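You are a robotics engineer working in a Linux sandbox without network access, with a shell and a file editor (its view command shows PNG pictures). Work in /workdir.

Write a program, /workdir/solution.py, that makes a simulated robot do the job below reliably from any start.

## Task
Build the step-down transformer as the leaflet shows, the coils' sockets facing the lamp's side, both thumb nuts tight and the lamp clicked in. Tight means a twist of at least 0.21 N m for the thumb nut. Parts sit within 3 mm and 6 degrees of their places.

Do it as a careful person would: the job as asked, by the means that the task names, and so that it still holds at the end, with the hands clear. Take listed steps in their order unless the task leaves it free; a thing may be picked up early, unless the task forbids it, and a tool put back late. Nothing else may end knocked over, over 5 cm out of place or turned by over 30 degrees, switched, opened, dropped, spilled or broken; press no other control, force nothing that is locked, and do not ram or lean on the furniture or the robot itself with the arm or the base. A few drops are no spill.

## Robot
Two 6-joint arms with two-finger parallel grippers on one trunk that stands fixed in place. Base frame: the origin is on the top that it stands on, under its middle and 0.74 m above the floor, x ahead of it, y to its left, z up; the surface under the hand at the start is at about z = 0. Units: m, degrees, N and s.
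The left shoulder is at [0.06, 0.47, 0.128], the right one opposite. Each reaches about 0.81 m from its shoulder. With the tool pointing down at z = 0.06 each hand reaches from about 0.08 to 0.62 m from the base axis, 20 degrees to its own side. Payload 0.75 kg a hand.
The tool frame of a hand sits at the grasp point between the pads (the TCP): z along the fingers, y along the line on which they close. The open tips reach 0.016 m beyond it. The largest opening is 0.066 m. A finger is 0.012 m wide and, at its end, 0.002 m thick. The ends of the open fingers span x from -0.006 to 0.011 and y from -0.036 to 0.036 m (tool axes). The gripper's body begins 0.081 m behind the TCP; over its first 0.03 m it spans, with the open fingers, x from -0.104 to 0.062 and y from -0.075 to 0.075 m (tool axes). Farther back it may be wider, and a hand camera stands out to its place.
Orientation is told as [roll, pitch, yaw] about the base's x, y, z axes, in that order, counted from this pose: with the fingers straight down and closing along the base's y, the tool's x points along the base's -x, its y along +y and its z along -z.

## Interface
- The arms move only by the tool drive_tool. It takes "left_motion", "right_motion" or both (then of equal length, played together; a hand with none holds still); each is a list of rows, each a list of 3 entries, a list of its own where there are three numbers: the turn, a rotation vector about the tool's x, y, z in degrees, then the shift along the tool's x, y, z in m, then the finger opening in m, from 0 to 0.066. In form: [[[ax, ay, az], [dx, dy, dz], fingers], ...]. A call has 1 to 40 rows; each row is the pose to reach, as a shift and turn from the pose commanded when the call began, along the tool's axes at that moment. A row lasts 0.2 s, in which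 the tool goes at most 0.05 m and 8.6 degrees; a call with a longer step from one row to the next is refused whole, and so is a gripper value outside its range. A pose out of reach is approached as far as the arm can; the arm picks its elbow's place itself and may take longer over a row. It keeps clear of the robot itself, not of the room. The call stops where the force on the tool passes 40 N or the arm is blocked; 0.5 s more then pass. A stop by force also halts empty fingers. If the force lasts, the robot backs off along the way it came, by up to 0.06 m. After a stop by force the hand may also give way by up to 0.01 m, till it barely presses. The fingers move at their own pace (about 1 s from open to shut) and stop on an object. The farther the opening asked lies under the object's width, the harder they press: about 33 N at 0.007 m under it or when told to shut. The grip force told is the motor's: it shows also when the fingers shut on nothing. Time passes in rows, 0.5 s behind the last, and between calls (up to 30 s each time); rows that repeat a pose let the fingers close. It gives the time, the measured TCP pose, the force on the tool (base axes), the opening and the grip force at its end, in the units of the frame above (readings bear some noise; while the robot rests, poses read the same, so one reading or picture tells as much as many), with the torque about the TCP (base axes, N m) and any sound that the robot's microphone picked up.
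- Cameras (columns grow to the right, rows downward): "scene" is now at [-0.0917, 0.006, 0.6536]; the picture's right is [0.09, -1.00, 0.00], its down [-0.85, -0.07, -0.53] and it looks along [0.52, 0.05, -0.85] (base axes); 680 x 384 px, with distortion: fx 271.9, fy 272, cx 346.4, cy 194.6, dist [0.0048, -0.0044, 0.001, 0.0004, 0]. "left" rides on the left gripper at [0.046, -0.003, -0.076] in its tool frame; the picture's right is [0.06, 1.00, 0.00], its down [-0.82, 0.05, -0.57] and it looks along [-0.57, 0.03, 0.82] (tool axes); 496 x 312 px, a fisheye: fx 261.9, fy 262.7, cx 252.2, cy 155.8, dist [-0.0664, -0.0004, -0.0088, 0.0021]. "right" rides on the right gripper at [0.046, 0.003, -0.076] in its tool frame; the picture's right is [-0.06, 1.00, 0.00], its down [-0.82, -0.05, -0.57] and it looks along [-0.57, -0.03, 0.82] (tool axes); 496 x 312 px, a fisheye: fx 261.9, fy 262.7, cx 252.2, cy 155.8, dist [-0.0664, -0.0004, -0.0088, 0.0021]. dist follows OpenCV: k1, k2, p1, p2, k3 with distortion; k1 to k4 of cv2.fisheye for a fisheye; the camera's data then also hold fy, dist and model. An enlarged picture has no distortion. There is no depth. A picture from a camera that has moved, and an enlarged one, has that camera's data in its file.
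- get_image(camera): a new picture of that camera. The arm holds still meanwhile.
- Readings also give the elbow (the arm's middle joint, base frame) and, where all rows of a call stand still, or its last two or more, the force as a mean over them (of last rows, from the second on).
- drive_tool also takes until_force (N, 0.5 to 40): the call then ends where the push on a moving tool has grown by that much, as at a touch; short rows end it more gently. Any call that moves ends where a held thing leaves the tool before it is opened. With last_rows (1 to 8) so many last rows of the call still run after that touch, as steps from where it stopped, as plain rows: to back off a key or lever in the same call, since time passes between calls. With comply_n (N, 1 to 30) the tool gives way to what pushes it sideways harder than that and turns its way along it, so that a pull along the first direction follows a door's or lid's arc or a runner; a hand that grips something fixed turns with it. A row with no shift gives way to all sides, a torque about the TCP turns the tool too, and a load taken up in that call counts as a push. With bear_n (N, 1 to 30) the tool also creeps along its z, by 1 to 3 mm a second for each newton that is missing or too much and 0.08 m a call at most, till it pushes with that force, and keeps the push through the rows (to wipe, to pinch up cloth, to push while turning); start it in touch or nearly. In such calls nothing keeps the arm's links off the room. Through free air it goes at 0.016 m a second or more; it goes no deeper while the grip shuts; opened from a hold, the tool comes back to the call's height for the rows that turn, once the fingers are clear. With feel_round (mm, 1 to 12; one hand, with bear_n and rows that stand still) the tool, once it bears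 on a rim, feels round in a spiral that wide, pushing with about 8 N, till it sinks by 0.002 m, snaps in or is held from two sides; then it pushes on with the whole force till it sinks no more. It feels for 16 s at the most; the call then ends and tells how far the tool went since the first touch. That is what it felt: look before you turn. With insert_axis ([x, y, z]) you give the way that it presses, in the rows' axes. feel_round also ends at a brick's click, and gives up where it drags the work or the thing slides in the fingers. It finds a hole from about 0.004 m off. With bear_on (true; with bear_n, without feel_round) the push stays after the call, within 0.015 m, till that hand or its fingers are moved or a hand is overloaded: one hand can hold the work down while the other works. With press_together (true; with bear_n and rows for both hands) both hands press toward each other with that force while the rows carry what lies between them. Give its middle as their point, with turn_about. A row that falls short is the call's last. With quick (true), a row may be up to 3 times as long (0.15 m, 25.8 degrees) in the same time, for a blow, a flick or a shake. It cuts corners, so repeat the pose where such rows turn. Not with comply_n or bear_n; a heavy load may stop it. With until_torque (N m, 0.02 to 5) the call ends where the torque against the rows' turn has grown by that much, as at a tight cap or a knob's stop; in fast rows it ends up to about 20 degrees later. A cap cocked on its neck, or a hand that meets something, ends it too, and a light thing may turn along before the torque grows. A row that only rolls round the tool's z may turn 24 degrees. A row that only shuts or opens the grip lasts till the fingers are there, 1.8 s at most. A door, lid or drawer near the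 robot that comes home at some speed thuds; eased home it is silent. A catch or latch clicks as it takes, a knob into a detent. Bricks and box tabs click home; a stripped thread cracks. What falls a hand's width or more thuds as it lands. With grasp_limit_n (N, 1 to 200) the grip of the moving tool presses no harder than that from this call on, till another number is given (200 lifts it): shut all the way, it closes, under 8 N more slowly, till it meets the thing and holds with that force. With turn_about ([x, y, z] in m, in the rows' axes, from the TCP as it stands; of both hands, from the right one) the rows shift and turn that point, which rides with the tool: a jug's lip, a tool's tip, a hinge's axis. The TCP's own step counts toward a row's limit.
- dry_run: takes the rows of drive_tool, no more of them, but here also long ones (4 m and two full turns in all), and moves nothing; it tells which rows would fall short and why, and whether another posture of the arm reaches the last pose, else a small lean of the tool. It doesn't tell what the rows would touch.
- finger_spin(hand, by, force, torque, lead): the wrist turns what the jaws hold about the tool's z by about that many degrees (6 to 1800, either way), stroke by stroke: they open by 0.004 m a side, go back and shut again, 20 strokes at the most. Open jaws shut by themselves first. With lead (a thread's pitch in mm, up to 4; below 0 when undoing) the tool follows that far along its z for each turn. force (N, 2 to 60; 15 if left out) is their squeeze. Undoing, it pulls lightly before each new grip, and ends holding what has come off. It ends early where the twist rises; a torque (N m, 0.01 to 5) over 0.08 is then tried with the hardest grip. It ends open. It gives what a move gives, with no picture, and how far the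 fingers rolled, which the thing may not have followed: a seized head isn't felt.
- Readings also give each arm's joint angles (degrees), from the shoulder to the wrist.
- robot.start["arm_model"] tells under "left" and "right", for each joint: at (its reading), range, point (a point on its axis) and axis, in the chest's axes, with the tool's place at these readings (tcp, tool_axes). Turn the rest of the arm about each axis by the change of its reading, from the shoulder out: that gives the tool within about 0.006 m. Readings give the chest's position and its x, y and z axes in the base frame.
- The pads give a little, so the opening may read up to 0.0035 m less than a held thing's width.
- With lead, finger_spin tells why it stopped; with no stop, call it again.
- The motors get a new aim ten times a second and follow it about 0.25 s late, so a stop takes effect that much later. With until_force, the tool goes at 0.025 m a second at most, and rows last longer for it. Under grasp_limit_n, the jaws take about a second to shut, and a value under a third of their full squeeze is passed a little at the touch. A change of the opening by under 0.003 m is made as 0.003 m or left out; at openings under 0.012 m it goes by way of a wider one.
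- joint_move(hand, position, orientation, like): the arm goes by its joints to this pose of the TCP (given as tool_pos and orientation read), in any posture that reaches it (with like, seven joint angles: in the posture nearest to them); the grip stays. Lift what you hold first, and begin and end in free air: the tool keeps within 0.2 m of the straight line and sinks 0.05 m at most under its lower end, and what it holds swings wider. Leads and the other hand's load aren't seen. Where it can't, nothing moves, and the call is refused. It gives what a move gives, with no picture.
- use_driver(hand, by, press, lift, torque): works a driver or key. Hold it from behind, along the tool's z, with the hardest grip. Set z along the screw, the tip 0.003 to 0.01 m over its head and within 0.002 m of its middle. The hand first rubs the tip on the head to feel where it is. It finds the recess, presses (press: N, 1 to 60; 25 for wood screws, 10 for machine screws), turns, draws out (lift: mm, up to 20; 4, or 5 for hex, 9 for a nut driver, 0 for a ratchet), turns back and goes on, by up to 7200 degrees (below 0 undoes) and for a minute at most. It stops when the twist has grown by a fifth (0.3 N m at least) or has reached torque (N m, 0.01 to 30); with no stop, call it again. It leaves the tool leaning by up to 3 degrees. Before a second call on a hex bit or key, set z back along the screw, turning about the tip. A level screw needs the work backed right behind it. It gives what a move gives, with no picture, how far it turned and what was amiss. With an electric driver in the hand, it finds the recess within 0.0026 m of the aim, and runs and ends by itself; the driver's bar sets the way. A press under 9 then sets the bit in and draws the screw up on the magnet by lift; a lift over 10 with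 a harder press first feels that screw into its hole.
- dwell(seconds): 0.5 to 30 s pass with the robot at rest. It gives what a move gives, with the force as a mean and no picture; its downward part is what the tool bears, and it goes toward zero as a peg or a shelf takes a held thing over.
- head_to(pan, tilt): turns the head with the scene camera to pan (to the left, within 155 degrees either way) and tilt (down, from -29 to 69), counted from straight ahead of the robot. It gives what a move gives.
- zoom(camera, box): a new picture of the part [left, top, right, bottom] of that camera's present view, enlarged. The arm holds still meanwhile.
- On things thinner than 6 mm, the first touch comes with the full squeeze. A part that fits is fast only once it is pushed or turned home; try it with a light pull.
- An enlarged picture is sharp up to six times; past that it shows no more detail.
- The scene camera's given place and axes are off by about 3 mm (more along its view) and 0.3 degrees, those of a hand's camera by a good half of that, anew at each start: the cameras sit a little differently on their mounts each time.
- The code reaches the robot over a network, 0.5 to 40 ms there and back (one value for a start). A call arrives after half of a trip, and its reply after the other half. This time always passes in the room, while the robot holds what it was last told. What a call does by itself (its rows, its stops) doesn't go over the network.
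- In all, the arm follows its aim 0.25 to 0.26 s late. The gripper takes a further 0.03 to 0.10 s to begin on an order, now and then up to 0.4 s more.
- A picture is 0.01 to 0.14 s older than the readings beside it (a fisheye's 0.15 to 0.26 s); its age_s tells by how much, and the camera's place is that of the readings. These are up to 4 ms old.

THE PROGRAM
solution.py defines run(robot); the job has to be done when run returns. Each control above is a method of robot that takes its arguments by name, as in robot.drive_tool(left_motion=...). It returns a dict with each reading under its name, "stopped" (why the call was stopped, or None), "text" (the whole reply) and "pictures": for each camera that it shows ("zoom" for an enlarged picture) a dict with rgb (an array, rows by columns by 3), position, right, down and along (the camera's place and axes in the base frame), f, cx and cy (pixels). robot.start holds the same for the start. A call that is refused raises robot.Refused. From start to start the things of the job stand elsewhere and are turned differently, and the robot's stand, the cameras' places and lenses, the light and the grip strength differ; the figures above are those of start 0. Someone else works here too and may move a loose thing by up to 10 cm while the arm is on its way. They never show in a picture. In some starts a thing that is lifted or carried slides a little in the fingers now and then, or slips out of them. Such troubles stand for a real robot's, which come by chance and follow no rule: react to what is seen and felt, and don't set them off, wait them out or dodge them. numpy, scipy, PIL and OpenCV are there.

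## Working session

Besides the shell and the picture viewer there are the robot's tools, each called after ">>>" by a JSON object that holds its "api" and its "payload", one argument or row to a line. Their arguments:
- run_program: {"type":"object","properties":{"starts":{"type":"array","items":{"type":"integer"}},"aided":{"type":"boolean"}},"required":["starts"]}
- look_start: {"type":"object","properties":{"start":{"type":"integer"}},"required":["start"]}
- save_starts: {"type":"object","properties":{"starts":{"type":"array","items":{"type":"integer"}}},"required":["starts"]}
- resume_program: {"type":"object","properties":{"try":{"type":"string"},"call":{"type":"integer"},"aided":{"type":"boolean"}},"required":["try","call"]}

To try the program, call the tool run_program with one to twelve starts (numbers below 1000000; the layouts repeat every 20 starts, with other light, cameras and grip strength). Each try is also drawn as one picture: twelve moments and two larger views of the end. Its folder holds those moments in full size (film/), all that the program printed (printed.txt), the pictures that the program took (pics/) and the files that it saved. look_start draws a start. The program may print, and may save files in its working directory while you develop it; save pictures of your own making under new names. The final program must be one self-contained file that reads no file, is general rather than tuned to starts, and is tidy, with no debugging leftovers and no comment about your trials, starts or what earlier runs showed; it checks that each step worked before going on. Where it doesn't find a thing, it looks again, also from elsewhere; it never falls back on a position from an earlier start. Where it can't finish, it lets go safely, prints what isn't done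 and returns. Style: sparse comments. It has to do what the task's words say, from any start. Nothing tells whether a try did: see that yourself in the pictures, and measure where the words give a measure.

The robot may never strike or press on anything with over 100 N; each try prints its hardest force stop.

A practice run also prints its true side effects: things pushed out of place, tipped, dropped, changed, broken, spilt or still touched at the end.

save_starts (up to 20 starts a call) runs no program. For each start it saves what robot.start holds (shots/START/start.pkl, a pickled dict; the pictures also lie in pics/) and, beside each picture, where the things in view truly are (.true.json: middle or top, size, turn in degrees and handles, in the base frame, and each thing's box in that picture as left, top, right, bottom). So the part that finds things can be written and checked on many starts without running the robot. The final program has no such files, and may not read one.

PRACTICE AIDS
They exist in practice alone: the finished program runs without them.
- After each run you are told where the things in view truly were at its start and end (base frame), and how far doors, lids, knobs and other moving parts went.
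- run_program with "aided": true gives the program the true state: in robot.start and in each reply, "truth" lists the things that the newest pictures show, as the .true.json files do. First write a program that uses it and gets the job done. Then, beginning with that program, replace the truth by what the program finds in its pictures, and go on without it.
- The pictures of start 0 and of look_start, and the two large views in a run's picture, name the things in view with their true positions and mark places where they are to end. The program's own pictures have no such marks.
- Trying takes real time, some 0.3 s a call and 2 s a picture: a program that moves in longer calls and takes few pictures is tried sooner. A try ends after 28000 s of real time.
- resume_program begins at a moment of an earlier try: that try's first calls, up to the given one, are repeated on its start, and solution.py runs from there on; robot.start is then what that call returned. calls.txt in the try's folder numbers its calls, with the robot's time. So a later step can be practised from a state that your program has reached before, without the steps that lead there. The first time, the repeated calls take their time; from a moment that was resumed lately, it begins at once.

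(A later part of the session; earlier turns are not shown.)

```bash
cd /workdir && cat src/a_geom.py src/b_shapes.py src/c_fit.py
```

```text
import itertools
from collections import namedtuple
from functools import cached_property

import cv2
import numpy as np
from scipy.optimize import least_squares
from scipy.spatial import ConvexHull
from scipy.spatial.transform import Rotation

MM = 0.001
DEG = np.pi / 180
X, Y, Z = np.eye(3)


# ---------------------------------------------------------------- poses

def pose(R=None, p=(0, 0, 0)):
    T = np.eye(4)
    if R is not None:
        T[:3, :3] = R
    T[:3, 3] = p
    return T


def rot(v):
    return cv2.Rodrigues(np.asarray(v, float))[0]


def rotvec(R):
    return Rotation.from_matrix(R[:3, :3]).as_rotvec()


def shift(x=0.0, y=0.0, z=0.0):
    return pose(None, (x, y, z))


def turn(axis, angle):
    return pose(rot(np.asarray(axis, float) * angle))


def flat(x, y, yaw, z=0.0):
    return pose(rot(Z * yaw), (x, y, z))


def twist(v):
    return pose(rot(v[3:6]), v[:3])


def offset_of(T):
    return np.r_[T[:3, 3], rotvec(T)]


def inv(T):
    return pose(T[:3, :3].T, -T[:3, :3].T @ T[:3, 3])


def nudge(T, v):
    """T shifted by v[:3] and turned about its own origin by v[3:], both in the outer axes."""
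    return pose(rot(v[3:6]) @ T[:3, :3], T[:3, 3] + v[:3])


def about(point, motion):
    """The motion, made about that point instead of the origin."""
    return shift(*point) @ motion @ shift(*-point)


def gap_to(A, B):
    """The nudge that takes A to B."""
    return np.r_[B[:3, 3] - A[:3, 3], rotvec(B[:3, :3] @ A[:3, :3].T)]


def apply(T, P):
    return np.asarray(P, float) @ T[:3, :3].T + T[:3, 3]


def yaw_of(T):
    return np.arctan2(T[1, 0], T[0, 0])


def wrap(a, period=2 * np.pi):
    return (a + period / 2) % period - period / 2


def norm(v):
    return float(np.linalg.norm(v))


def unit(v):
    return v / np.maximum(np.linalg.norm(v, axis=-1, keepdims=True), 1e-12)


# ---------------------------------------------------------------- shapes

class Shape:
    """Edges that show in a picture, and convex solids that hide them. Built in mm, kept in m.

    paint(x, y, z) names the colour of a spot, and pad is the room to be kept round the shape."""

    def __init__(self, name, paint=None, spacing=5, pad=0):
        self.name, self.paint, self.spacing, self.pad = name, paint, spacing * MM, pad * MM
        self.lines, self.rings, self.cones, self.solids, self.hulls = [], [], [], [], []

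    def line(self, a, b, weight=1.0):
        self.lines.append((np.array(a, float) * MM, np.array(b, float) * MM, weight))

    def loop(self, points, weight=1.0):
        for a, b in zip(points, points[1:] + points[:1]):
            self.line(a, b, weight)

    def rect(self, hx, hy, z, at=(0, 0), weight=1.0):
        self.loop([(at[0] + i * hx, at[1] + j * hy, z) for i, j in ((-1, -1), (1, -1), (1, 1), (-1, 1))], weight)

    def uprights(self, hx, hy, z0, z1, at=(0, 0), weight=1.0):
        for i, j in itertools.product((-1, 1), repeat=2):
            x, y = at[0] + i * hx, at[1] + j * hy
            self.line((x, y, z0), (x, y, z1), weight)

    def ring(self, r, z, at=(0, 0), weight=1.0):
        self.rings.append((np.array([at[0], at[1], z]) * MM, r * MM, weight))

    def solid(self, points):
        points = np.array(points, float) * MM
        hull = ConvexHull(points)
        self.solids.append(np.unique(np.round(hull.equations, 7), axis=0))
        self.hulls.append(points[hull.vertices])

    def block(self, xs, ys, zs):
        self.solid(list(itertools.product(xs, ys, zs)))

    def round(self, profile, at=(0, 0), weight=1.0):
        """A convex turned body from (radius, height) pairs."""
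        for (r0, z0), (r1, z1) in zip(profile, profile[1:]):
            if weight:
                self.cones.append((np.array(at) * MM, r0 * MM, z0 * MM, r1 * MM, z1 * MM, weight))
        around = np.arange(16) * np.pi / 8
        self.solid([(at[0] + r * np.cos(a), at[1] + r * np.sin(a), z) for r, z in profile for a in around])

    def outline(self, eye, step, counts=None):
        """Points along the edges as seen from the eye, with their directions and weights."""
        lines = list(self.lines)
        for at, r0, z0, r1, z1, weight in self.cones:
            off = eye[:2] - at
            reach = (r0 + (r1 - r0) * (eye[2] - z0) / (z1 - z0)) / max(norm(off), 1e-9)
            for side in (-1, 1):
                a = np.arctan2(off[1], off[0]) + side * np.arccos(np.clip(reach, -1, 1))
                d = np.array([np.cos(a), np.sin(a)])
                lines.append((np.r_[at + r0 * d, z0], np.r_[at + r1 * d, z1], weight * (abs(reach) < 0.95)))
        if counts is None:
            counts = [max(1, int(norm(b - a) / step)) for a, b, _ in lines]
            counts += [max(12, int(2 * np.pi * r / step)) for _, r, _ in self.rings]
        P, D, W = [], [], []
        for (a, b, weight), n in zip(lines, counts):
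            P.append(a + (np.arange(n)[:, None] + 1) / (n + 1) * (b - a))
            D.append(np.tile(unit(b - a), (n, 1)))
            W.append(np.full(n, weight))
        for (c, r, weight), n in zip(self.rings, counts[len(lines):]):
            a = np.arange(n) * 2 * np.pi / n
            P.append(c + r * np.c_[np.cos(a), np.sin(a), 0 * a])
            D.append(np.c_[-np.sin(a), np.cos(a), 0 * a])
            W.append(np.full(n, weight))
        return np.vstack(P), np.vstack(D), np.concatenate(W), counts

    @cached_property
    def corners(self):
        return np.vstack(self.hulls)

    @cached_property
    def bounds(self):
        return self.corners.min(0), self.corners.max(0)

    @cached_property
    def centre(self):
        return sum(self.bounds) / 2

    @cached_property
    def radius(self):
        return np.linalg.norm(self.corners - self.centre, axis=1).max()

    @cached_property
    def skin(self):
        """Points spread over the surface."""
        rims, faces = [], []
        for points in self.hulls:
            for a, b, c in points[ConvexHull(points).simplices]:
                n = int(max(norm(a - b), norm(b - c), norm(c - a)) / self.spacing * 1.5) + 1
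                i, j = (m.ravel() for m in np.mgrid[:n + 1, :n + 1])
                P = a + np.outer(i / n, b - a) + np.outer(j / n, c - a)
                rims.append(P[(i + j <= n) & (i * j * (n - i - j) == 0)])
                faces.append(P[(i + j < n) & (i * j > 0)])
        P = np.vstack([self.corners] + rims + faces)
        P = P[np.unique(np.floor(P / self.spacing + 0.37).astype(int), axis=0, return_index=True)[1]]
        return P[self.distance(P) > -0.3 * MM]

    @cached_property
    def spots(self):
        """Surface points whose colour is known, and those colours."""
        P = self.skin[np.random.default_rng(0).permutation(len(self.skin))]
        paints = np.array([self.paint(*p / MM) or '' for p in P])
        return P[paints != ''][:400], paints[paints != ''][:400]

    def distance(self, P):
        """A lower bound of each point's distance from the solids; below 0 inside."""
        return np.min([(P @ s[:, :3].T + s[:, 3]).max(1) for s in self.solids], axis=0)

    def hides(self, P, eye, skin=0.25 * MM):
        """Which of the points lie behind one of the solids, as seen from the eye."""
        hidden = np.zeros(len(P), bool)
        ray, to_centre = P - eye, self.centre - eye
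        t = np.clip(ray @ to_centre / (ray * ray).sum(1), 0, 1)
        near = np.flatnonzero(np.linalg.norm(t[:, None] * ray - to_centre, axis=1) < self.radius)
        for planes in self.solids if len(near) else ():
            at_eye = planes[:, :3] @ eye + planes[:, 3] + skin
            if at_eye.max() < 0.012:
                continue
            at_point = P[near] @ planes[:, :3].T + planes[:, 3] + skin
            rate = at_eye - at_point
            t = -at_point / np.where(np.abs(rate) < 1e-12, 1e-12, rate)
            enter = np.where(rate < 0, t, 0).max(1)
            leave = np.where(rate >= 0, t, 1).min(1)
            hidden[near] |= np.maximum(enter, 0) < np.minimum(leave, 1)
        return hidden


def room(moving, still, enough=0.03):
    """The least gap between two lists of (shape, pose), told up to 'enough'."""
    least = enough
    for shape, T in moving:
        centre = apply(T, shape.centre)
        for other, S in still:
            pad, (low, high) = shape.pad + other.pad, other.bounds
            c = (centre - S[:3, 3]) @ S[:3, :3]
            if norm(c - np.clip(c, low, high)) - shape.radius - pad < least:
                P = apply(inv(S) @ T, shape.skin)
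                P = P[((P > low - least - pad) & (P < high + least + pad)).all(1)]
                if len(P):
                    least = min(least, other.distance(P).min() - pad)
    return least


# The foot's x runs to the right and its y away from the lamp's side; so do the parts' once they are built in.
PLATE_TOP, ROW_Y, POST_X, POST_TOP, STUD_TOP = 16, 15, 82, 112, 132
SOCKET, SOCKET_TOP = (60, -37), 27
SIGNS = (-1, 1)


def foot_shape():
    def paint(x, y, z):
        if abs(x + 35) < 58 and abs(y + 41) < 14:
            return 'pale' if abs(x + 35) < 52 and abs(y + 41) < 8 else None
        return 'teal' if z < 29 and np.hypot(x - SOCKET[0], y - SOCKET[1]) > 18 else None

    s, h = Shape('foot', paint), PLATE_TOP
    s.rect(106, 56, h, weight=0.25)
    for z, i in itertools.product((6, 12), SIGNS):
        s.line((i * 110, -56, z), (i * 110, 56, z))
        s.line((-106, i * 60, z), (106, i * 60, z))
    s.solid([(i * x, j * y, z) for i in SIGNS for j in SIGNS for x, y, z in
             ((106, 56, h), (110, 56, 12), (106, 60, 12), (110, 56, 6), (106, 60, 6), (106, 56, 0))])
    s.rect(55.1, 11.1, h + 0.2, (-35, -40.9))
    for hx, hy, z, weight in ((52, 17, 28, 1), (52, 17, h, 0.6), (45.5, 10.5, 26, 1), (47.5, 12.5, 28, 0.3)):
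        s.rect(hx, hy, z, (0, ROW_Y), weight)
    for i in SIGNS:
        wall = ((6.5, h), (6.5, 28), (2, 28), (0, 26), (0, h))
        s.solid([(i * (45.5 + d), ROW_Y + y, z) for y in (-17, 17) for d, z in wall])
        s.solid([(x, ROW_Y + i * (10.5 + d), z) for x in (-45.5, 45.5) for d, z in wall])
        at = (i * POST_X, ROW_Y)
        hexagon = [(at[0] + 8 * np.cos(a), ROW_Y + 8 * np.sin(a)) for a in np.arange(6) * np.pi / 3]
        for x, y in hexagon:
            s.line((x, y, h + 8), (x, y, POST_TOP - 1))
        s.loop([(x, y, POST_TOP - 1) for x, y in hexagon])
        s.solid([(x, y, z) for x, y in hexagon for z in (h, POST_TOP - 1)])
        s.round([(4, POST_TOP - 1), (4, STUD_TOP - 2), (3, STUD_TOP)], at)
        s.ring(3, STUD_TOP, at, 0.7)
    s.ring(9.25, SOCKET_TOP, SOCKET)
    s.ring(15.4, SOCKET_TOP - 1, SOCKET)
    s.ring(15.4, h, SOCKET, 0.7)
    for a in np.arange(10) * np.pi / 5:
        s.solid([(SOCKET[0] + r * np.cos(b), SOCKET[1] + r * np.sin(b), z) for b in (a, a + np.pi / 5)
                 for r, z in ((9.7, h), (9.7, SOCKET_TOP), (15.4, h), (15.4, SOCKET_TOP - 1))])
    return s


def core_shape():
    s = Shape('core', lambda x, y, z: 'steel')
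    half = [(45, 0), (45, 75.5), (25, 75.5), (25, 20)]
    profile = half + [(-x, z) for x, z in half[::-1]]
    for y in (-10, 10):
        s.loop([(x, y, z) for x, z in profile])
    for x, z in profile:
        s.line((x, -10, z), (x, 10, z))
    s.block((-45, 45), (-10, 10), (0, 20))
    for i in SIGNS:
        s.block((i * 25, i * 45), (-10, 10), (0, 75.5))
    return s


def coil_shape(colour):
    s = Shape(colour + ' coil', lambda x, y, z: colour if abs(z - 25) > 19 else 'copper' if y > -20 else None)
    for z, i in itertools.product((0, 50), SIGNS):
        down = 1 if z else -1
        lip = [(d, z - down * depth) for d, depth in ((25, 5), (25, 0), (12.6, 0), (10.6, 2), (10.6, 5))]
        s.solid([(i * d, y, h) for y in (-25, 25) for d, h in lip])
        s.solid([(x, i * d, h) for x in (-25, 25) for d, h in lip])
        s.line((i * 23.4, -18, z - down * 5), (i * 23.4, 18, z - down * 5))
    for z, down in ((0, -1), (50, 1)):
        s.rect(25, 25, z)
        s.rect(25, 25, z - down * 5)
        s.uprights(25, 25, z, z - down * 5)
        s.rect(10.6, 10.6, z - down * 2)
        s.rect(12.6, 12.6, z, weight=0.3)
        s.line((-18, 23.4, z - down * 5), (18, 23.4, z - down * 5))
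    s.solid([(i * x, j * y, z) for i in SIGNS for j in SIGNS for x, y in ((23.4, 20), (20, 23.4)) for z in (5, 45)])
    s.loop([(-15.1, -25.2, 26.8), (15.1, -25.2, 26.8), (15.1, -25.2, 43.1), (-15.1, -25.2, 43.1)])
    return s


def bar_shape(name, hx, hy, height, colour):
    s = Shape(name, lambda x, y, z: colour)
    s.rect(hx, hy, 0)
    s.rect(hx, hy, height)
    s.uprights(hx, hy, 0, height)
    s.block((-hx, hx), (-hy, hy), (0, height))
    return s


def clamp_shape():
    s = bar_shape('clamp bar', 100, 12, 10, 'alloy')
    for i, z in itertools.product(SIGNS, (0, 10)):
        s.ring(4.75, z, (i * POST_X, 0))
    return s


def nut_shape(name):
    s = Shape(name, lambda x, y, z: 'black' if z > 5.1 or np.hypot(x, y) > 11 else None, spacing=3)
    s.round([(14.9, 5.9), (14.9, 17)], weight=0.4)
    s.round([(9.5, 0), (9.5, 5)], weight=0.6)
    s.round([(13.9, 5), (14.9, 5.9), (14.9, 17), (13.9, 18)], weight=0)
    for r, z, weight in ((14.9, 5.9, 0.8), (14.9, 17, 0.8), (13.9, 18, 0.4), (4.37, 18, 1.5), (4.37, 0, 1.5), (9.5, 0, 0.4)):
        s.ring(r, z, weight=weight)
    return s


def lamp_shape():
    s = Shape('lamp', lambda x, y, z: 'yellow' if z > 29 else 'black' if 11 < z < 27 else None, spacing=3)
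    s.round([(8, 0), (9, 1.1), (9, 10.5)])
    s.round([(11.9, 10.5), (13.35, 12), (13.35, 26.6), (11.9, 28)])
    s.round([(12.4, 28), (12.4, 35), (8.85, 41), (0.5, 43)])
    for r, z, weight in ((8, 0, 0.4), (9, 1.1, 0.5), (9, 10.5, 1), (11.9, 10.5, 0.4), (13.35, 12, 0.7), (13.35, 26.6, 0.5),
                         (12.4, 28, 1), (8.85, 41, 0.5)):
        s.ring(r, z, weight=weight)
    return s


def leaflet_shape():
    """A board that leans back on a stand; its origin is under the middle of its lower edge."""
    def at(x, up):
        return x, up * np.sin(31 * DEG), 3 + up * np.cos(31 * DEG)

    def paint(x, y, z):
        if y < 0.6 * z + 1:
            return 'black' if 78 < x < 192 and 15 < z < 68 else 'pale'

    s = Shape('leaflet', paint, spacing=15, pad=6)
    corners = [at(-210, 0), at(210, 0), at(210, 301), at(-210, 301)]
    s.loop(corners)
    s.loop([at(74, 12), at(196, 12), at(196, 78), at(74, 78)])
    for x, up in zip((-202, -67.5, 67.5, 202), (8, 95, 183, 271)):
        s.line(at(x, 8), at(x, 271), 0.3)
        s.line(at(-202, up), at(202, up), 0.3)
    s.solid(corners + [(x, y, 0) for x in (-210, 210) for y in (2, 193)])
    return s


def trunk_shapes():
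    """The mast and the two shoulders, with their poses."""
    mast = Shape('mast', spacing=12, pad=8)
    mast.round([(54, 0), (54, 15), (44, 60)], weight=0)
    mast.solid([(x + 21 * np.cos(a), 21 * np.sin(a), z) for x, z in ((0, 30), (-170, 600)) for a in np.arange(8) * np.pi / 4])
    base = Shape('shoulder', spacing=12, pad=3)
    plate = ((108, 44), (45, 108), (-40, 108), (-85, 64), (-200, 64))
    base.solid([(x, i * y, z) for x, y in plate for i in SIGNS for z in (0, 20)])
< truncated lines 383-399 >
...     + [(x, y, z) for x in (-12, 21) for y, z in ((23, -45), (25, -60))])
    s.block((-22, 22), (0, 27), (-81, -58))
    s.block((0, 25), (20, 33), (-81, -52))
    return s


def mirrored(shape):
    s = Shape(shape.name, spacing=shape.spacing / MM)
    for points in shape.hulls:
        s.solid(points * (1, -1, 1) / MM)
    return s


def link_shapes():
    """The arm's pieces, by the frame that carries them."""
    boxes = {6: [((-24, 24), (-75, 75), (-108, -80)), ((-106, -58), (-22, 22), (-135, -81)),
                 ((-60, -20), (-14, 14), (-128, -104)), ((24, 62), (-11, 11), (-100, -74)),
                 ((-24, 24), (-26, 26), (-165, -105))],
             4: [((-22, 22), (-32, 32), (-20, 40))],
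             3: [((-24, 24), (-38, 38), (-105, 20))],
             2: [((-22, 22), (-30, 30), (-25, 200))],
             1: [((-22, 22), (-32, 32), (40, 300)), ((-22, 85), (-32, 32), (275, 325))]}
    shapes = {}
    for frame, blocks in boxes.items():
        shapes[frame] = Shape('arm', spacing=9 if frame == 6 else 14, pad=3 if frame == 6 else 6)
        for block in blocks:
            shapes[frame].block(*block)
    return shapes


# ---------------------------------------------------------------- fitting shapes to pictures

# Colours as boxes in (lightness, red over blue, green over both), each as a logarithm over the table's colour.
PAINTS = {'red': ((-2.2, 0.2), (0.4, 3), (-3, -0.2)), 'blue': ((-2.2, 0.2), (-3, -0.98), (-1, 0.15)),
          'green': ((-2.2, 0.2), (-3, -0.1), (0.28, 3)), 'yellow': ((-1.3, 0.6), (0.45, 3), (0.1, 3)),
          'copper': ((-1.8, 0.1), (0.35, 3), (-0.3, 0.15)), 'teal': ((-1.7, -0.2), (-1.08, -0.5), (-0.15, 0.15)),
          'black': ((-4, -0.8), (-0.52, 0.1), (-0.17, 0.1)), 'steel': ((-1.2, -0.25), (-0.52, -0.04), (-0.13, 0.08)),
          'alloy': ((-0.75, 0.3), (-0.48, -0.1), (-0.13, 0.08)), 'pale': ((-0.4, 1), (-0.52, -0.13), (-0.15, 0.1)),
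          'table': ((-0.6, 0.5), (-0.11, 0.15), (-0.08, 0.08))}


class View:
    """A picture without distortion, with the pose that its camera is told to have (T) and truly has (eye)."""

    def __init__(self, pic, longest_f=np.inf):
        scale = min(1.0, longest_f / pic['f'])
        self.rgb = cv2.resize(np.asarray(pic['rgb']), None, fx=scale, fy=scale, interpolation=cv2.INTER_AREA)
        self.h, self.w = self.rgb.shape[:2]
        self.f, self.c = scale * pic['f'], scale * (np.array([pic['cx'], pic['cy']]) + 0.5) - 0.5
        u, _, vt = np.linalg.svd(np.column_stack([pic['right'], pic['down'], pic['along']]))
        self.T = self.eye = pose(u @ vt, pic['position'])
        self.img = cv2.GaussianBlur(np.sqrt(self.rgb.astype(np.float32) / 255 + 0.02), (0, 0), 0.7)
        self.maps, self.hiders, self.table = {}, [], None

    def project(self, P):
        return self.c + self.f * P[..., :2] / np.maximum(P[..., 2:], 1e-3)

    def pixel(self, P):
        return self.project(apply(inv(self.eye), P))

    def ground(self, uv, z=0.0):
        """Where the rays through these pixels meet the level z; NaN where they don't."""
        uv = np.asarray(uv, float)
        rays = np.concatenate([(uv - self.c) / self.f, np.ones(uv.shape[:-1] + (1,))], -1) @ self.eye[:3, :3].T
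        return self.eye[:3, 3] + rays * (z - self.eye[2, 3]) / np.where(rays[..., 2:] < -0.1, rays[..., 2:], np.nan)

    def cover(self, things):
        """The pixels that these (shape, pose) fill."""
        mask, near = np.zeros((self.h, self.w), np.uint8), 0.015
        for shape, T in things:
            to_cam = inv(self.eye) @ T
            for points in shape.hulls:
                C = apply(to_cam, points)
                a, b = C[C[:, 2] > near], C[C[:, 2] <= near]
                if len(a):
                    cut = a[:, None] + (b - a[:, None]) * ((a[:, 2:] - near) / (a[:, 2:] - b[:, 2]))[..., None]
                    uv = np.clip(self.project(np.vstack([a, cut.reshape(-1, 3)])), -30000, 30000)
                    cv2.fillConvexPoly(mask, cv2.convexHull(np.round(uv).astype(np.int32)), 1)
        return mask

    @cached_property
    def tones(self):
        r, g, b = np.log(cv2.GaussianBlur(self.rgb.astype(np.float32), (0, 0), 1.0) + 12).transpose(2, 0, 1)
        return np.dstack([(r + g + b) / 3, r - b, g - (r + b) / 2])

    def ink(self, paint):
        """How well each pixel goes with the paint."""
        if paint not in self.maps:
            low, high = np.array(PAINTS[paint], np.float32).T
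            tones = self.tones - self.table
            inside = np.minimum(tones - low, high - tones) / np.array([0.2, 0.08, 0.06], np.float32)
            self.maps[paint] = np.clip(inside.min(2) + 0.5, 0, 1)
        return self.maps[paint]

    def inside(self, uv, margin=3):
        return (uv > margin).all(-1) & (uv < (self.w - 1 - margin, self.h - 1 - margin)).all(-1)

    def sample(self, uv, img=None):
        uv = np.asarray(uv, np.float32)
        grid = uv.reshape(len(uv), -1, 2)
        out = cv2.remap(self.img if img is None else img, grid[..., 0], grid[..., 1], cv2.INTER_LINEAR,
                        borderMode=cv2.BORDER_REPLICATE)
        return out.reshape(uv.shape[:-1] + (-1,))

    def edges_across(self, uv, normal, reach, keep=4):
        """The strongest colour steps on a line across each point: their offsets and their strengths."""
        grain = max(1.0, reach / 7)
        img = cv2.GaussianBlur(self.img, (0, 0), np.sqrt(grain ** 2 - 1)) if grain > 1 else self.img
        s = np.arange(-reach - grain, reach + 1.01 * grain, grain / 2)
        along = grain * normal[:, ::-1] * (1, -1)
        line = uv[:, None] + s[None, :, None] * normal[:, None]
        colours = sum(self.sample(line + k * along[:, None], img) for k in (-1.5, -0.5, 0.5, 1.5)) / 4
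        g = np.linalg.norm(colours[:, 2:] - colours[:, :-2], axis=2)
        a, b, c = g[:, :-2], g[:, 1:-1], g[:, 2:]
        peak = np.where((b > a) & (b >= c), b, 0)
        best = np.argsort(-peak, axis=1)[:, :keep]
        a, b, c, peak = (np.take_along_axis(m, best, 1) for m in (a, b, c, peak))
        offset = s[2:-2][best] + grain / 4 * np.clip((a - c) / np.minimum(a - 2 * b + c, -1e-9), -1, 1)
        return offset, peak ** 2 / (peak ** 2 + 0.02 ** 2) * (peak > 0.008)

    def edge_maps(self, blur):
        """How much of an edge there is at each pixel, for twelve directions."""
        if blur not in self.maps:
            img = cv2.GaussianBlur(self.img, (0, 0), 0.8)
            gx, gy = (cv2.Sobel(img, cv2.CV_32F, i, 1 - i) / 8 for i in (1, 0))
            xx, xy, yy = (gx * gx).sum(2), (gx * gy).sum(2), (gy * gy).sum(2)
            energy = xx + yy
            sharp = np.sqrt(energy)
            ridge = np.clip((sharp - cv2.GaussianBlur(sharp, (0, 0), 3.0)), 0, None)
            strength = ridge / (ridge + 0.008)
            maps = []
            for a in np.arange(12) * np.pi / 12:
                share = (xx * np.cos(a) ** 2 + xy * np.sin(2 * a) + yy * np.sin(a) ** 2) / (energy + 1e-9)
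                m = (strength * share ** 6).astype(np.float32)
                size = 2 * int(blur / 2) + 1
                maps.append(cv2.GaussianBlur(cv2.dilate(m, np.ones((size, size))), (0, 0), blur / 2))
            self.maps[blur] = np.array(maps)
        return self.maps[blur]


def unhidden(P, eye, shape, T, hiders):
    """The indices of those of the shape's points that the eye, given in the shape's frame, can see."""
    ok = np.flatnonzero(~shape.hides(P, eye))
    for other, T_other in hiders:
        if other is not shape and len(ok):
            there = inv(T_other) @ T
            ok = ok[~other.hides(apply(there, P[ok]), apply(there, eye))]
    return ok


def seen_edges(view, eye_pose, shape, T, hiders=(), spacing=5):
    """Edge points of the shape that show in the view: their places, pixels, normals and weights."""
    to_cam = inv(eye_pose) @ T
    eye = inv(to_cam)[:3, 3]
    P, D, W, _ = shape.outline(eye, spacing * max(norm(eye - shape.centre), 0.05) / view.f)
    C = apply(to_cam, P)
    uv = view.project(C)
    along = view.project(C + 1e-4 * D @ to_cam[:3, :3].T) - uv
    length = np.linalg.norm(along, axis=1) * C[:, 2] / view.f / 1e-4
    ok = np.flatnonzero((C[:, 2] > 0.02) & view.inside(uv) & (W > 0) & (length > 0.15))
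    ok = ok[unhidden(P[ok], eye, shape, T, hiders)]
    return P[ok], uv[ok], unit(along[ok])[:, ::-1] * (1, -1), W[ok] * np.minimum(length[ok], 1)


def seen_spots(view, eye_pose, shape, T, hiders=()):
    """The pixels of the shape's painted spots that show in the view, and their paints."""
    to_cam = inv(eye_pose) @ T
    P, paints = shape.spots
    C = apply(to_cam, P)
    ok = np.flatnonzero((C[:, 2] > 0.02) & view.inside(view.project(C)))
    ok = ok[unhidden(P[ok], inv(to_cam)[:3, 3], shape, T, hiders)]
    return view.project(C[ok]), paints[ok]


def paint_match(view, shape, T, hiders=()):
    uv, paints = seen_spots(view, view.eye, shape, T, hiders)
    return float(np.mean([view.ink(p)[v, u] for (u, v), p in zip(np.round(uv).astype(int), paints)] or [0]))


def white_marks(view, shape, T):
    """How much white there is where a coil at T has its number and its label."""
    number = [(x, y, 50.1) for x in range(-8, 9, 2) for y in (-21, -19, -17, -15)]
    label = [(x, -25.3, z) for x in range(-12, 13, 3) for z in (29, 33, 37, 41)]
    eye, total = apply(inv(T), view.eye[:3, 3]), 0.0
    for P, normal, darkest, most in ((np.array(number) * MM, Z, -0.55, 0.4), (np.array(label) * MM, -Y, -0.75, 0.2)):
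        uv = view.pixel(apply(T, P[unhidden(P, eye, shape, T, view.hiders)]))
        if unit(eye - P.mean(0)) @ normal > 0.25 and view.inside(uv).any():
            least = np.log(view.sample(uv[view.inside(uv)], view.rgb).min(-1) + 12.0) - view.table[0]
            total += np.clip(least - darkest, -0.1, most).sum()
    return total


def laminations(view, shape, T):
    """How plainly the edges of sheets 2 mm thick show where a yoke at T has them."""
    eye, across, total = apply(inv(T), view.eye[:3, 3]), np.arange(-30, 31) * 0.25 * MM, 0.0
    patches = [((x, 0, 9.9 + i * 10), i * Z, X) for x in (-30, -10, 10, 30) for i in SIGNS] + [((i * 45, 0, 10), i * X, Z) for i in SIGNS]
    for centre, normal, along in patches:
        P = np.array(centre) * MM + np.arange(-4, 5)[:, None, None] * MM * along + across[:, None] * Y
        uv = view.pixel(apply(T, P))
        if unit(eye - P[4, 30]) @ normal > 0.5 and view.inside(uv).all() and len(unhidden(P[4], eye, shape, T, view.hiders)) > 55:
            tones = np.log(view.sample(uv, view.rgb).mean((0, 2)) + 12)
            ripple = abs((tones - tones.mean()) * np.hanning(61) @ np.exp(1j * np.pi * across / MM)) / 15
            total += np.clip(ripple / 0.008 - 1, -1, 1.5)
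    return total


def slide(view, eye, things, hiders, reach, blur=4, painted=0.5):
    """Shifts the things' edges and paints over the picture; gives the best score, their middle pixel and its shift."""
    step = max(1, blur // 2)
    r = int(np.ceil(reach / step)) * step

    def window(key, uv):
        if (key, r) not in view.maps:
            view.maps[key, r] = np.pad(view.ink(key) if key in PAINTS else view.edge_maps(key[0])[key[1]], r)
        u, v = uv
        return view.maps[key, r][v:v + 2 * r + 1:step, u:u + 2 * r + 1:step]

    hiders = list(things) + list(hiders)
    found = [seen_edges(view, eye, shape, T, hiders, spacing=8) for shape, T in things]
    uv, normal, weight = (np.concatenate([f[i] for f in found]) for i in (1, 2, 3))
    if len(uv) < 5:
        return 0.0, view.c, np.zeros(2)
    bins = np.round(np.arctan2(normal[:, 1], normal[:, 0]) / (np.pi / 12)).astype(int) % 12
    weight = (weight / (weight.sum() + 3)).astype(np.float32)
    score = sum(w * window((blur, b), p) for b, p, w in zip(bins, np.round(uv).astype(int), weight))
    for shape, T in things if painted else ():
        spots, paints = seen_spots(view, eye, shape, T, hiders)
        inks = sum(window(paint, p) for p, paint in zip(np.round(spots).astype(int), paints))
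        score = score + painted * inks / (len(spots) + 3) / len(things)
    row, column = np.unravel_index(score.argmax(), score.shape)
    return float(score[row, column]), uv.mean(0), np.array([column, row]) * step - r


class Fit:
    """Finds the numbers x for which the shapes match the pictures.

    scene(x) lists (view, camera pose, [(shape, pose) to fit], [(shape, pose) that only hide])."""

    def __init__(self, scene, sigma, pixels_off, x=None):
        prior = np.diag(np.asarray(sigma) ** -2.0)
        self.x = np.zeros(len(prior)) if x is None else np.array(x, float)
        for reach in (r for r in (16, 11, 7, 5, 3, 2.5) if r <= pixels_off):
            self.refine(scene, prior, reach)

    def refine(self, scene, prior, reach):
        x, eps = self.x, 1e-6
        varied = [scene(x + eps * e) for e in np.eye(len(x))]
        J, offsets, strengths, weights, groups = [], [], [], [], []
        for i, (view, eye, things, hiders) in enumerate(scene(x)):
            for k, (shape, T) in enumerate(things):
                P, uv, normal, w = seen_edges(view, eye, shape, T, list(things) + list(hiders))
                if len(P) == 0:
                    continue
                moved = [view.project(apply(inv(v[i][1]) @ v[i][2][k][1], P)) for v in varied]
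                J.append(np.column_stack([((m - uv) * normal).sum(1) / eps for m in moved]))
                offset, strength = view.edges_across(uv, normal, reach)
                offsets.append(offset), strengths.append(strength), weights.append(w)
                groups += [(i, shape.name)] * len(P)
        self.match, self.points, self.cov = {}, {}, np.linalg.inv(prior)
        if not J:
            return
        J, offsets, strengths, weights = (np.concatenate(m) for m in (J, offsets, strengths, weights))
        dx, rows = np.zeros(len(x)), np.arange(len(J))
        for width in np.geomspace(reach / 2, 0.8 * max(1.0, reach / 7), 7):
            miss = offsets - (J @ dx)[:, None]
            trust = strengths / (1 + (miss / width) ** 2) ** 2
            pick = trust.argmax(1)
            w = weights * trust[rows, pick] / (2.5 * width) ** 2
            H = J.T @ (J * w[:, None]) + prior
            dx = np.linalg.solve(H, J.T @ (w * offsets[rows, pick]) - prior @ x)
        self.x, self.cov = x + dx, np.linalg.inv(H)
        hit = (strengths * (np.abs(offsets - (J @ dx)[:, None]) < 1.2)).max(1)
        for group in set(groups):
            mine = np.array([g == group for g in groups])
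            self.points[group] = weights[mine].sum()
            self.match[group] = (weights * hit)[mine].sum() / weights[mine].sum()

    def quality(self, name=None, view=None):
        """The share of a shape's edge points that lie on an edge, and how many there are."""
        keys = [g for g in self.match if name in (None, g[1]) and view in (None, g[0])]
        n = sum(self.points[g] for g in keys)
        return (sum(self.match[g] * self.points[g] for g in keys) / n if n else 0.0), n
```

```bash
cd /workdir && sed -n 140,165p src/b_shapes.py; cat src/d_kin.py src/e_arm.py src/f_things.py
```

```text
    mast.round([(54, 0), (54, 15), (44, 60)], weight=0)
    mast.solid([(x + 21 * np.cos(a), 21 * np.sin(a), z) for x, z in ((0, 30), (-170, 600)) for a in np.arange(8) * np.pi / 4])
    base = Shape('shoulder', spacing=12, pad=3)
    plate = ((108, 44), (45, 108), (-40, 108), (-85, 64), (-200, 64))
    base.solid([(x, i * y, z) for x, y in plate for i in SIGNS for z in (0, 20)])
    base.round([(72, 20), (66, 85), (30, 150)], weight=0)
    base.block((-195, -50), (-48, 48), (0, 65))
    return [(mast, np.eye(4))] + [(base, shift(0.06, i * 0.47)) for i in SIGNS]


def guard_shapes():
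    """The domes over the shoulders that the robot keeps its hands out of, with their poses."""
    dome = Shape('guard', spacing=30)
    dome.round([(131 * np.cos(a * DEG), 131 * np.sin(a * DEG)) for a in (0, 15, 30, 45, 60, 80)], weight=0)
    return [(dome, shift(0.06, i * 0.47)) for i in SIGNS]


def finger_shape():
    """Its origin is on the pad's face at the TCP, and its y points outward."""
    s = Shape('finger', spacing=4)
    s.solid([(x, y, 16) for x in (-6, 7) for y in (0, 2.5)] + [(x, 0, z) for x in (-19, 20) for z in (-42, -60)]
            + [(x, y, z) for x in (-12, 21) for y, z in ((23, -45), (25, -60))])
    s.block((-22, 22), (0, 27), (-81, -58))
    s.block((0, 25), (20, 33), (-81, -52))
    return s



# ---------------------------------------------------------------- the arm's geometry

UPPER_ARM, FOREARM, HAND = np.array([0.0595, 0, 0.3]), 0.3, 0.1998
LINKS = np.array([[0, 0, 0], [0, 0, 0], UPPER_ARM, [0, 0, FOREARM], [0, 0, 0], [0, 0, 0]])
AXES = np.array([Z, Y, Y, Z, Y, Z])
LOWEST = np.array([-150, -100, 19, -125, 8, -173]) * DEG
HIGHEST = np.array([150, 68, 170, 125, 123, 173]) * DEG
DOWN = np.diag([-1.0, 1, -1])


def chain(shoulder, q):
    """The frames behind the six joints, and the tool's."""
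    T, frames = shift(*shoulder), []
    for link, axis, angle in zip(LINKS, AXES, q):
        T = T @ pose(rot(axis * angle), link)
        frames.append(T)
    return frames + [T @ shift(z=HAND)]


def joints_for(shoulder, T):
    """The joint angles that put the tool at T, for one pose or many; NaN where it is too far."""
    w = T[..., :3, 3] - HAND * T[..., :3, 2] - shoulder
    out, up, upper = np.hypot(w[..., 0], w[..., 1]), w[..., 2], norm(UPPER_ARM)
    bend = (out ** 2 + up ** 2 - upper ** 2 - FOREARM ** 2) / (2 * upper * FOREARM)
    bend, offset = np.arccos(np.where(np.abs(bend) < 1, bend, np.nan)), np.arctan2(UPPER_ARM[0], UPPER_ARM[2])
    lean = np.arctan2(out, up) - np.arctan2(FOREARM * np.sin(bend), upper + FOREARM * np.cos(bend))
    swing = np.arctan2(w[..., 1], w[..., 0])
    c, s, cp, sp = (f(a)[..., None] for a in (swing, lean + bend) for f in (np.cos, np.sin))
    ahead, y = c * T[..., 0, :3] + s * T[..., 1, :3], c * T[..., 1, :3] - s * T[..., 0, :3]
    x, z = cp * ahead - sp * T[..., 2, :3], sp * ahead + cp * T[..., 2, :3]
    return np.stack([swing, lean - offset, bend + offset, np.arctan2(y[..., 2], x[..., 2]),
                     np.arccos(np.clip(z[..., 2], -1, 1)), np.arctan2(z[..., 1], -z[..., 0])], -1)


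def strain(q):
    """A cost that grows toward the ends of the joints' ranges, and is infinite close to them."""
    spare = np.nan_to_num(np.minimum(q - LOWEST, HIGHEST - q), nan=-1) / DEG
    cost = (np.clip(1 - spare / (15, 12, 24, 40, 20, 25), 0, 1) ** 2).sum(-1)
    return np.where((spare > (3, 3, 6, 8, 4, 8)).all(-1), 2 * cost, np.inf)


# ---------------------------------------------------------------- driving an arm

OPEN = 0.066
PARKED = np.array([0, -30, 107, 0, 103, 0]) * DEG
# How far off the joints' zeros, the shoulder's place and the camera's seat may be.
ARM_ERRORS = np.r_[np.array([0.6, 0.6, 0.6, 2.5, 2.5, 4]) * DEG, np.array([8, 5, 2, 1.5, 1.5, 3]) * MM, [0.25 * DEG] * 3]
GIVE = np.array([0.25, 0.23, 0.22, 0.6, 0.55, 1.0]) * DEG  # for each N m
FINGERS, PIECES = {1: finger_shape(), -1: mirrored(finger_shape())}, link_shapes()


class Trouble(Exception):
    """A step did not go as it should."""


class Link:
    """The robot's controls, and its newest readings."""

    def __init__(self, robot):
        self.robot, self.now = robot, dict(robot.start)

    def __call__(self, control, **args):
        try:
            reply = getattr(self.robot, control)(**args)
        except self.robot.Refused as refusal:
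            raise Trouble(f'{control} was refused: {refusal}')
        self.now.update(reply)
        return reply


class Arm:
    """An arm whose joints read a little off, sag and stick. Its poses are the true ones, as far as they are known."""

    def __init__(self, link, side):
        self.link, self.side = link, side
        self.sign = 1 if side == 'left' else -1
        self.shoulder = np.array([0.06, 0.47 * self.sign, 0.128])
        self.senses = np.array([-self.sign, 1, 1, -self.sign, 1, -self.sign])
        self.errors, self.sightings, self.drift = np.zeros(15), [], np.zeros(3)
        self.aim, self.aim_known, self.slack, self.gap = self.told(), False, np.zeros(6), OPEN
        self.part = self.grasp = self.grip = None
        self.free_gap, self.clicked, self.mishaps = OPEN, False, []
        self.mount = inv(self.told()) @ View(link.now['pictures'][side]).T

    def read(self, what):
        return self.link.now[f'{self.side}_{what}']

    def told(self):
        R = Rotation.from_euler('xyz', self.read('orientation'), degrees=True).as_matrix()
        return pose(R @ DOWN, self.read('tool_pos'))

    def joints(self):
        rounded = np.delete(self.read('joint angles'), 2) * DEG * self.senses
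        exact = joints_for(self.shoulder, self.told())
        return exact if (np.abs(exact - rounded) < 2 * DEG).all() else rounded

    def frames(self, q, errors=None):
        errors = self.errors if errors is None else errors
        return chain(self.shoulder + errors[6:9], q + errors[:6])

    def tool(self, q=None):
        return self.frames(self.joints() if q is None else q)[-1]

    def camera(self, q, errors=None):
        errors = self.errors if errors is None else errors
        return self.frames(q, errors)[-1] @ self.mount @ twist(errors[9:])

    def fingers(self, tool, gap):
        return [(FINGERS[i], tool @ shift(y=i * gap / 2)) for i in SIGNS]

    def body(self, q=None, gap=None):
        """The arm's (shape, pose), the fingers first."""
        frames = self.frames(self.joints() if q is None else q)
        gap = self.read('finger_gap') if gap is None else gap
        return self.fingers(frames[-1], gap) + [(shape, frames[i]) for i, shape in PIECES.items()]

    def solve(self, T):
        """The joint readings at which the tool is truly at T; NaN where it can't be."""
        q = joints_for(self.shoulder + self.errors[6:9], T) - self.errors[:6]
        return np.where(((q > LOWEST) & (q < HIGHEST)).all(-1, keepdims=True), q, np.nan)

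    def learn(self, eye, cov):
        """Takes in where the camera was seen to be, and reckons the arm's errors anew."""
        def misses(x):
            gaps = [white @ offset_of(inv(seen) @ self.camera(q, x * ARM_ERRORS)) for q, seen, white in self.sightings]
            return np.concatenate(gaps + [x])

        white = np.linalg.inv(np.linalg.cholesky(cov + np.diag([0.4 * MM] * 3 + [0.1 * DEG] * 3) ** 2))
        self.sightings.append((self.joints(), eye, white))
        self.errors = least_squares(misses, self.errors / ARM_ERRORS, loss='soft_l1', f_scale=2).x * ARM_ERRORS

    def lead(self, q):
        """How far the command has to be ahead of each joint: against gravity, and either way against friction."""
        frames = chain(self.shoulder, q)
        elbow, wrist, tcp = ((frames[i][:3, 3] - self.shoulder) @ frames[0][:3, 0] for i in (2, 4, 6))
        sag = np.array([0, -0.57 - 3 * elbow, -0.52, 0, -1.6 * (tcp - wrist), 0])
        play = np.array([0.22, 0.4 + 1.3 * abs(elbow), 0.45, 0.15, 0.13, 0.3])
        return sag * DEG, play * DEG

    def drive(self, rows, **options):
        """Plays rows of (turn, shift). Tells whether they ended at a torque that was asked for."""
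        motion = [[(np.array(r) / DEG).tolist(), np.array(p, float).tolist(), float(self.gap)] for r, p in rows]
        reply = self.link('drive_tool', **{f'{self.side}_motion': motion}, **options)
        self.aim = self.aim @ pose(rot(rows[-1][0]), rows[-1][1])
        self.clicked |= any(sound in str(reply.get('heard')) for sound in ('click', 'snap'))
        stop = reply['stopped'] or ('out of reach' if 'out of reach' in reply['text'] else '')
        if stop:
            self.aim, self.aim_known = self.told(), False
            if 'until_torque' not in options or 'torque grew' not in stop:
                raise Trouble(f'the {self.side} arm was stopped: {stop}')
        return bool(stop)

    def roll(self, angle, step, **options):
        n = int(abs(angle) / step - 1e-6) + 1
        return self.drive([(Z * angle * (i + 1) / n, (0, 0, 0)) for i in range(n)], **options)

    def send(self, commands, **options):
        """Plays commanded joint angles as rows."""
        poses = [self.aim]
        for command in commands:
            last = poses[-1]
            way = gap_to(last, chain(self.shoulder, command)[-1])
            n = int(max(norm(way[:3]) / 0.045, norm(way[3:]) / (8 * DEG))) + 1
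            poses += [nudge(last, way * (i + 1) / n) for i in range(n)]
        for i in range(1, len(poses), 20):
            steps = [inv(self.aim) @ T for T in poses[i:i + 20]]
            self.drive([(rotvec(T), T[:3, 3]) for T in steps], **options)

    def follow(self, path, step=0.03, rest=1, free=True, **options):
        """Goes through the joint waypoints, no faster than 'step' a row. In free air it learns how the arm trails."""
        path = [self.joints()] + list(path)
        Q = np.vstack([np.linspace(a, b, int(np.abs(b - a).max() / DEG) + 1, endpoint=False) for a, b in zip(path, path[1:])] + path[-1:])
        tools = [chain(self.shoulder, q)[-1] for q in Q]
        moves = np.array([gap_to(a, b) for a, b in zip(tools, tools[1:])])
        rows = np.maximum(np.linalg.norm(moves[:, :3], axis=1) / step, np.linalg.norm(moves[:, 3:], axis=1) / min(step * 5, 6 * DEG))
        rows = np.r_[0, np.cumsum(rows + 1e-6)]
        Q = np.column_stack([np.interp(np.linspace(0, rows[-1], int(rows[-1]) + 2), rows, joint) for joint in Q.T])
        commands, way, reached = [], np.zeros(6), Q[0]
        for q in Q[1:]:
            moving = np.abs(q - reached) > 0.1 * DEG
            way, reached = np.where(moving, np.sign(q - reached), way), np.where(moving, q, reached)
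            sag, play = self.lead(q)
            commands.append(q + sag + self.slack + way * play)
        self.send(commands + commands[-1:] * rest, **options)
        if free:
            self.trail(commands[-1], way, 0.5)

    def trail(self, command, way, gain):
        sag, play = self.lead(self.joints())
        lag = command - self.joints() - sag
        self.slack = np.where(way != 0, self.slack + gain * (lag - way * play - self.slack),
                              np.clip(self.slack, lag - play, lag + play))

    def jump(self, q):
        """Goes to q by an absolute command, after which the commanded pose is known again."""
        T = chain(self.shoulder, q + self.lead(q)[0] + self.slack)[-1]
        angles = Rotation.from_matrix(T[:3, :3] @ DOWN).as_euler('xyz', degrees=True)
        like = np.insert(q * self.senses / DEG, 2, 0)
        self.link('joint_move', hand=self.side, position=T[:3, 3].tolist(), orientation=angles.tolist(), like=like.tolist())
        self.aim, self.aim_known = T, True

    def line(self, T, start=None):
        """Joint waypoints on the straight way to the tool pose T."""
        start = self.tool() if start is None else start
        way = gap_to(start, T)
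        n = int(max(norm(way[:3]) / 0.008, norm(way[3:]) / (3 * DEG))) + 1
        path = self.solve(np.array([nudge(start, way * (i + 1) / n) for i in range(n)]))
        if np.isnan(path).any():
            raise Trouble(f'the {self.side} arm does not reach that far')
        return list(path)

    def settle(self, T, within=0.8 * MM, angle=0.5 * DEG, tries=6):
        """Corrects the command joint by joint till the tool rests at T. Tells whether it does."""
        goal = self.line(T)[-1]
        sag, play = self.lead(goal)
        for left in range(tries, -1, -1):
            miss = gap_to(self.tool(), T)
            note('settle', miss / U)  #D
            if norm(miss[:2]) < within and abs(miss[2]) < 1.6 * within and norm(miss[3:]) < angle:
                return True
            if norm(miss[:3]) > 0.012:
                raise Trouble(f'something is in the way of the {self.side} hand')
            if left:
                behind = goal - self.joints()
                way = np.sign(behind) * (np.abs(behind) > np.array([0.04, 0.05, 0.06, 0.12, 0.12, 0.15]) * DEG)
                command = goal + sag + self.slack + way * play
                self.send([command])
                self.trail(command, way, 0.7)
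        return False

    def bear(self, T, point, force):
        """Aims at T, and so far beyond it that the soft joints press the point with this force."""
        q = self.line(T)[-1]
        torques = np.array([F[:3, :3] @ axis @ np.cross(point - F[:3, 3], force) for F, axis in zip(self.frames(q), AXES)])
        sag, play = self.lead(q)
        self.send([q + sag + self.slack + GIVE * torques + play * np.tanh(torques / 0.5)])

    def open(self, gap):
        self.gap = gap
        self.drive([((0, 0, 0), (0, 0, 0))])

    def shut(self):
        """Tells the width between the fingers."""
        self.gap = 0.0
        self.drive([((0, 0, 0), (0, 0, 0))])
        return self.read('finger_gap')


# ---------------------------------------------------------------- the things of the job

TIP = 0.016
UP, ON_FACE, ON_END, OVER = np.eye(4), turn(X, 90 * DEG), turn(Y, 90 * DEG), turn(X, 180 * DEG)


class Thing:
    """A shape, the ways in which it can rest on the table, and what is known of its pose.

    The usual rest comes first; each has the yaw after which its outline repeats. Its 'twins' are turns
    that leave the outline the same, which only its 'marks' tell apart."""

    def __init__(self, shape, paint, rests, twins=(UP,), marks=None):
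        self.shape, self.name, self.paint, self.marks = shape, shape.name, paint, marks
        self.rests = [(self.resting(R), span * DEG) for R, span in rests]
        self.twins = [about(shape.centre, R) for R in twins]
        stances = [self.resting(R @ S) for R, _ in rests for S in twins]
        self.stances = [R for i, R in enumerate(stances) if all(R[2, :3] @ S[2, :3] < 0.9 for S in stances[:i])]
        self.T, self.last, self.score, self.clues, self.built, self.fallen = None, None, 0.0, [], False, False

    def resting(self, R, at=(0, 0)):
        """The pose with this turn in which the thing's middle lies over 'at' on the table."""
        centre = R[:3, :3] @ self.shape.centre
        return pose(R[:3, :3], (at[0] - centre[0], at[1] - centre[1], -(self.shape.corners @ R[2, :3]).min()))

    def middle(self, T=None):
        return apply(self.T if T is None else T, self.shape.centre)


class Grasp:
    """The tool's pose on a part, the width between the pads, and the way back that frees the fingers."""

    def __init__(self, shape, point, closing, approach, depth, width, cost):
        R = np.column_stack([np.cross(closing, approach), closing, approach])
        self.T, self.width, self.cost = pose(R, point + (depth - TIP) * approach), width, cost
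        self.lever = np.cross(shape.centre - point, closing)
        for down in (i * axis for i in SIGNS for axis in (X, Y, Z) if i * axis @ approach > 0.55):
            over = (shape.corners @ down).max() - (apply(self.T, FINGERS[1].corners) @ down).max()
            self.T = self.T @ shift(z=min(0.0, (over - 0.0015) / (down @ approach)))
        P = apply(inv(self.T), shape.skin)
        self.back = max(0.03, TIP + 0.012 - P[np.abs(P[:, 0]) < 0.014, 2].min())
        hand = [(FINGERS[i], self.T @ shift(y=i * (width / 2 + 0.003))) for i in SIGNS] + [(PIECES[6], self.T)]
        self.fits = room(hand, [(shape, UP)], 0.002) > 0.001


class Part(Thing):
    """A thing to be built in. 'turns' leave it the same, and it slides 'depth' mm down into its place.

    A hold is (point, closing axis, how far the tips pass the point, width, cost), in mm."""

    def __init__(self, shape, paint, rests, turns, depth, weight, holds, **looks):
        super().__init__(shape, paint, rests, **looks)
        self.turns, self.depth, self.weight, self.holds = np.array(turns), depth * MM, weight, holds
        self.done = False

    @cached_property
    def grasps(self):
        angles = [a for a in np.arange(0, 360, 7.5) if a % 15 == 0 or 30 < a % 90 < 60]
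        found = [Grasp(self.shape, np.array(point) * MM, i * axis, rot(axis * a * DEG) @ -(X if axis is Z else Z), depth * MM, width * MM, cost)
                 for point, axis, depth, width, cost in self.holds for i in SIGNS for a in angles]
        return [g for g in found if g.fits]


def the_things():
    half, round_about = [UP, turn(Z, np.pi)], [turn(Z, a * DEG) for a in range(0, 360, 15)]
    coil_rests, coil_twins = [(UP, 90), (ON_END, 180)], [turn(Z, a * 90 * DEG) @ R for R in (UP, OVER) for a in range(4)]
    coil_holds = [((0, 0, z), axis, 8, 50, cost + more) for z, cost in ((36, 0), (20, 0.4)) for axis, more in ((Y, 0), (X, 0.6))]
    core_holds = [((i * 35, 0, z), X, 12, 20, cost) for i in SIGNS for z, cost in ((62, 0), (36, 1))]
    core_holds += [((0, 0, 17), Y, 4, 20, 1.5), ((0, 0, 10), Z, 5, 20, 1)]
    yoke_holds = [((x, 0, 11), Y, 7, 20, 0) for x in (0, -15, 15)] + [((0, 0, 10), Z, 7, 20, 0)]
    things = [Thing(foot_shape(), 'teal', [(UP, 360)]), Thing(leaflet_shape(), 'pale', [(UP, 360)]),
              Thing(coil_shape('green'), 'green', coil_rests)]
    things += [Part(coil_shape(colour), colour, coil_rests, [UP], 56, 2, coil_holds, twins=coil_twins, marks=white_marks)
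               for colour in ('red', 'blue')]
    things += [Part(lamp_shape(), 'yellow', [(ON_END, 360), (UP, 0)], round_about, 11, 0.3, [((0, 0, 22), Y, 5, 27, 0)]),
               Part(clamp_shape(), 'alloy', [(UP, 180), (ON_FACE, 180)], half, 20, 1.3,
                    [((x, 0, 5), Y, 4, 24, 0) for x in (0, -30, 30)] + [((0, 0, 5), Z, 0, 10, 1)]),
               Part(core_shape(), 'steel', [(UP, 180), (ON_FACE, 360), (ON_END, 360), (OVER, 180)], half, 12, 6, core_holds),
               Part(bar_shape('yoke', 44.8, 9.8, 19.8, 'steel'), 'steel', [(UP, 180), (ON_END, 90)], half, 0, 2.8, yoke_holds,
                    twins=[UP, ON_FACE], marks=laminations)]
    things += [Part(nut_shape(f'{n} thumb nut'), 'black', [(UP, 0), (OVER, 0), (ON_END, 360)], round_about, 10, 0.2,
                    [((0, 0, 11.5), Y, 6.5, 29.3, 0), ((0, 0, 9), Z, 5, 18, 1)]) for n in ('left', 'right')]
    return {thing.name: thing for thing in things}
```

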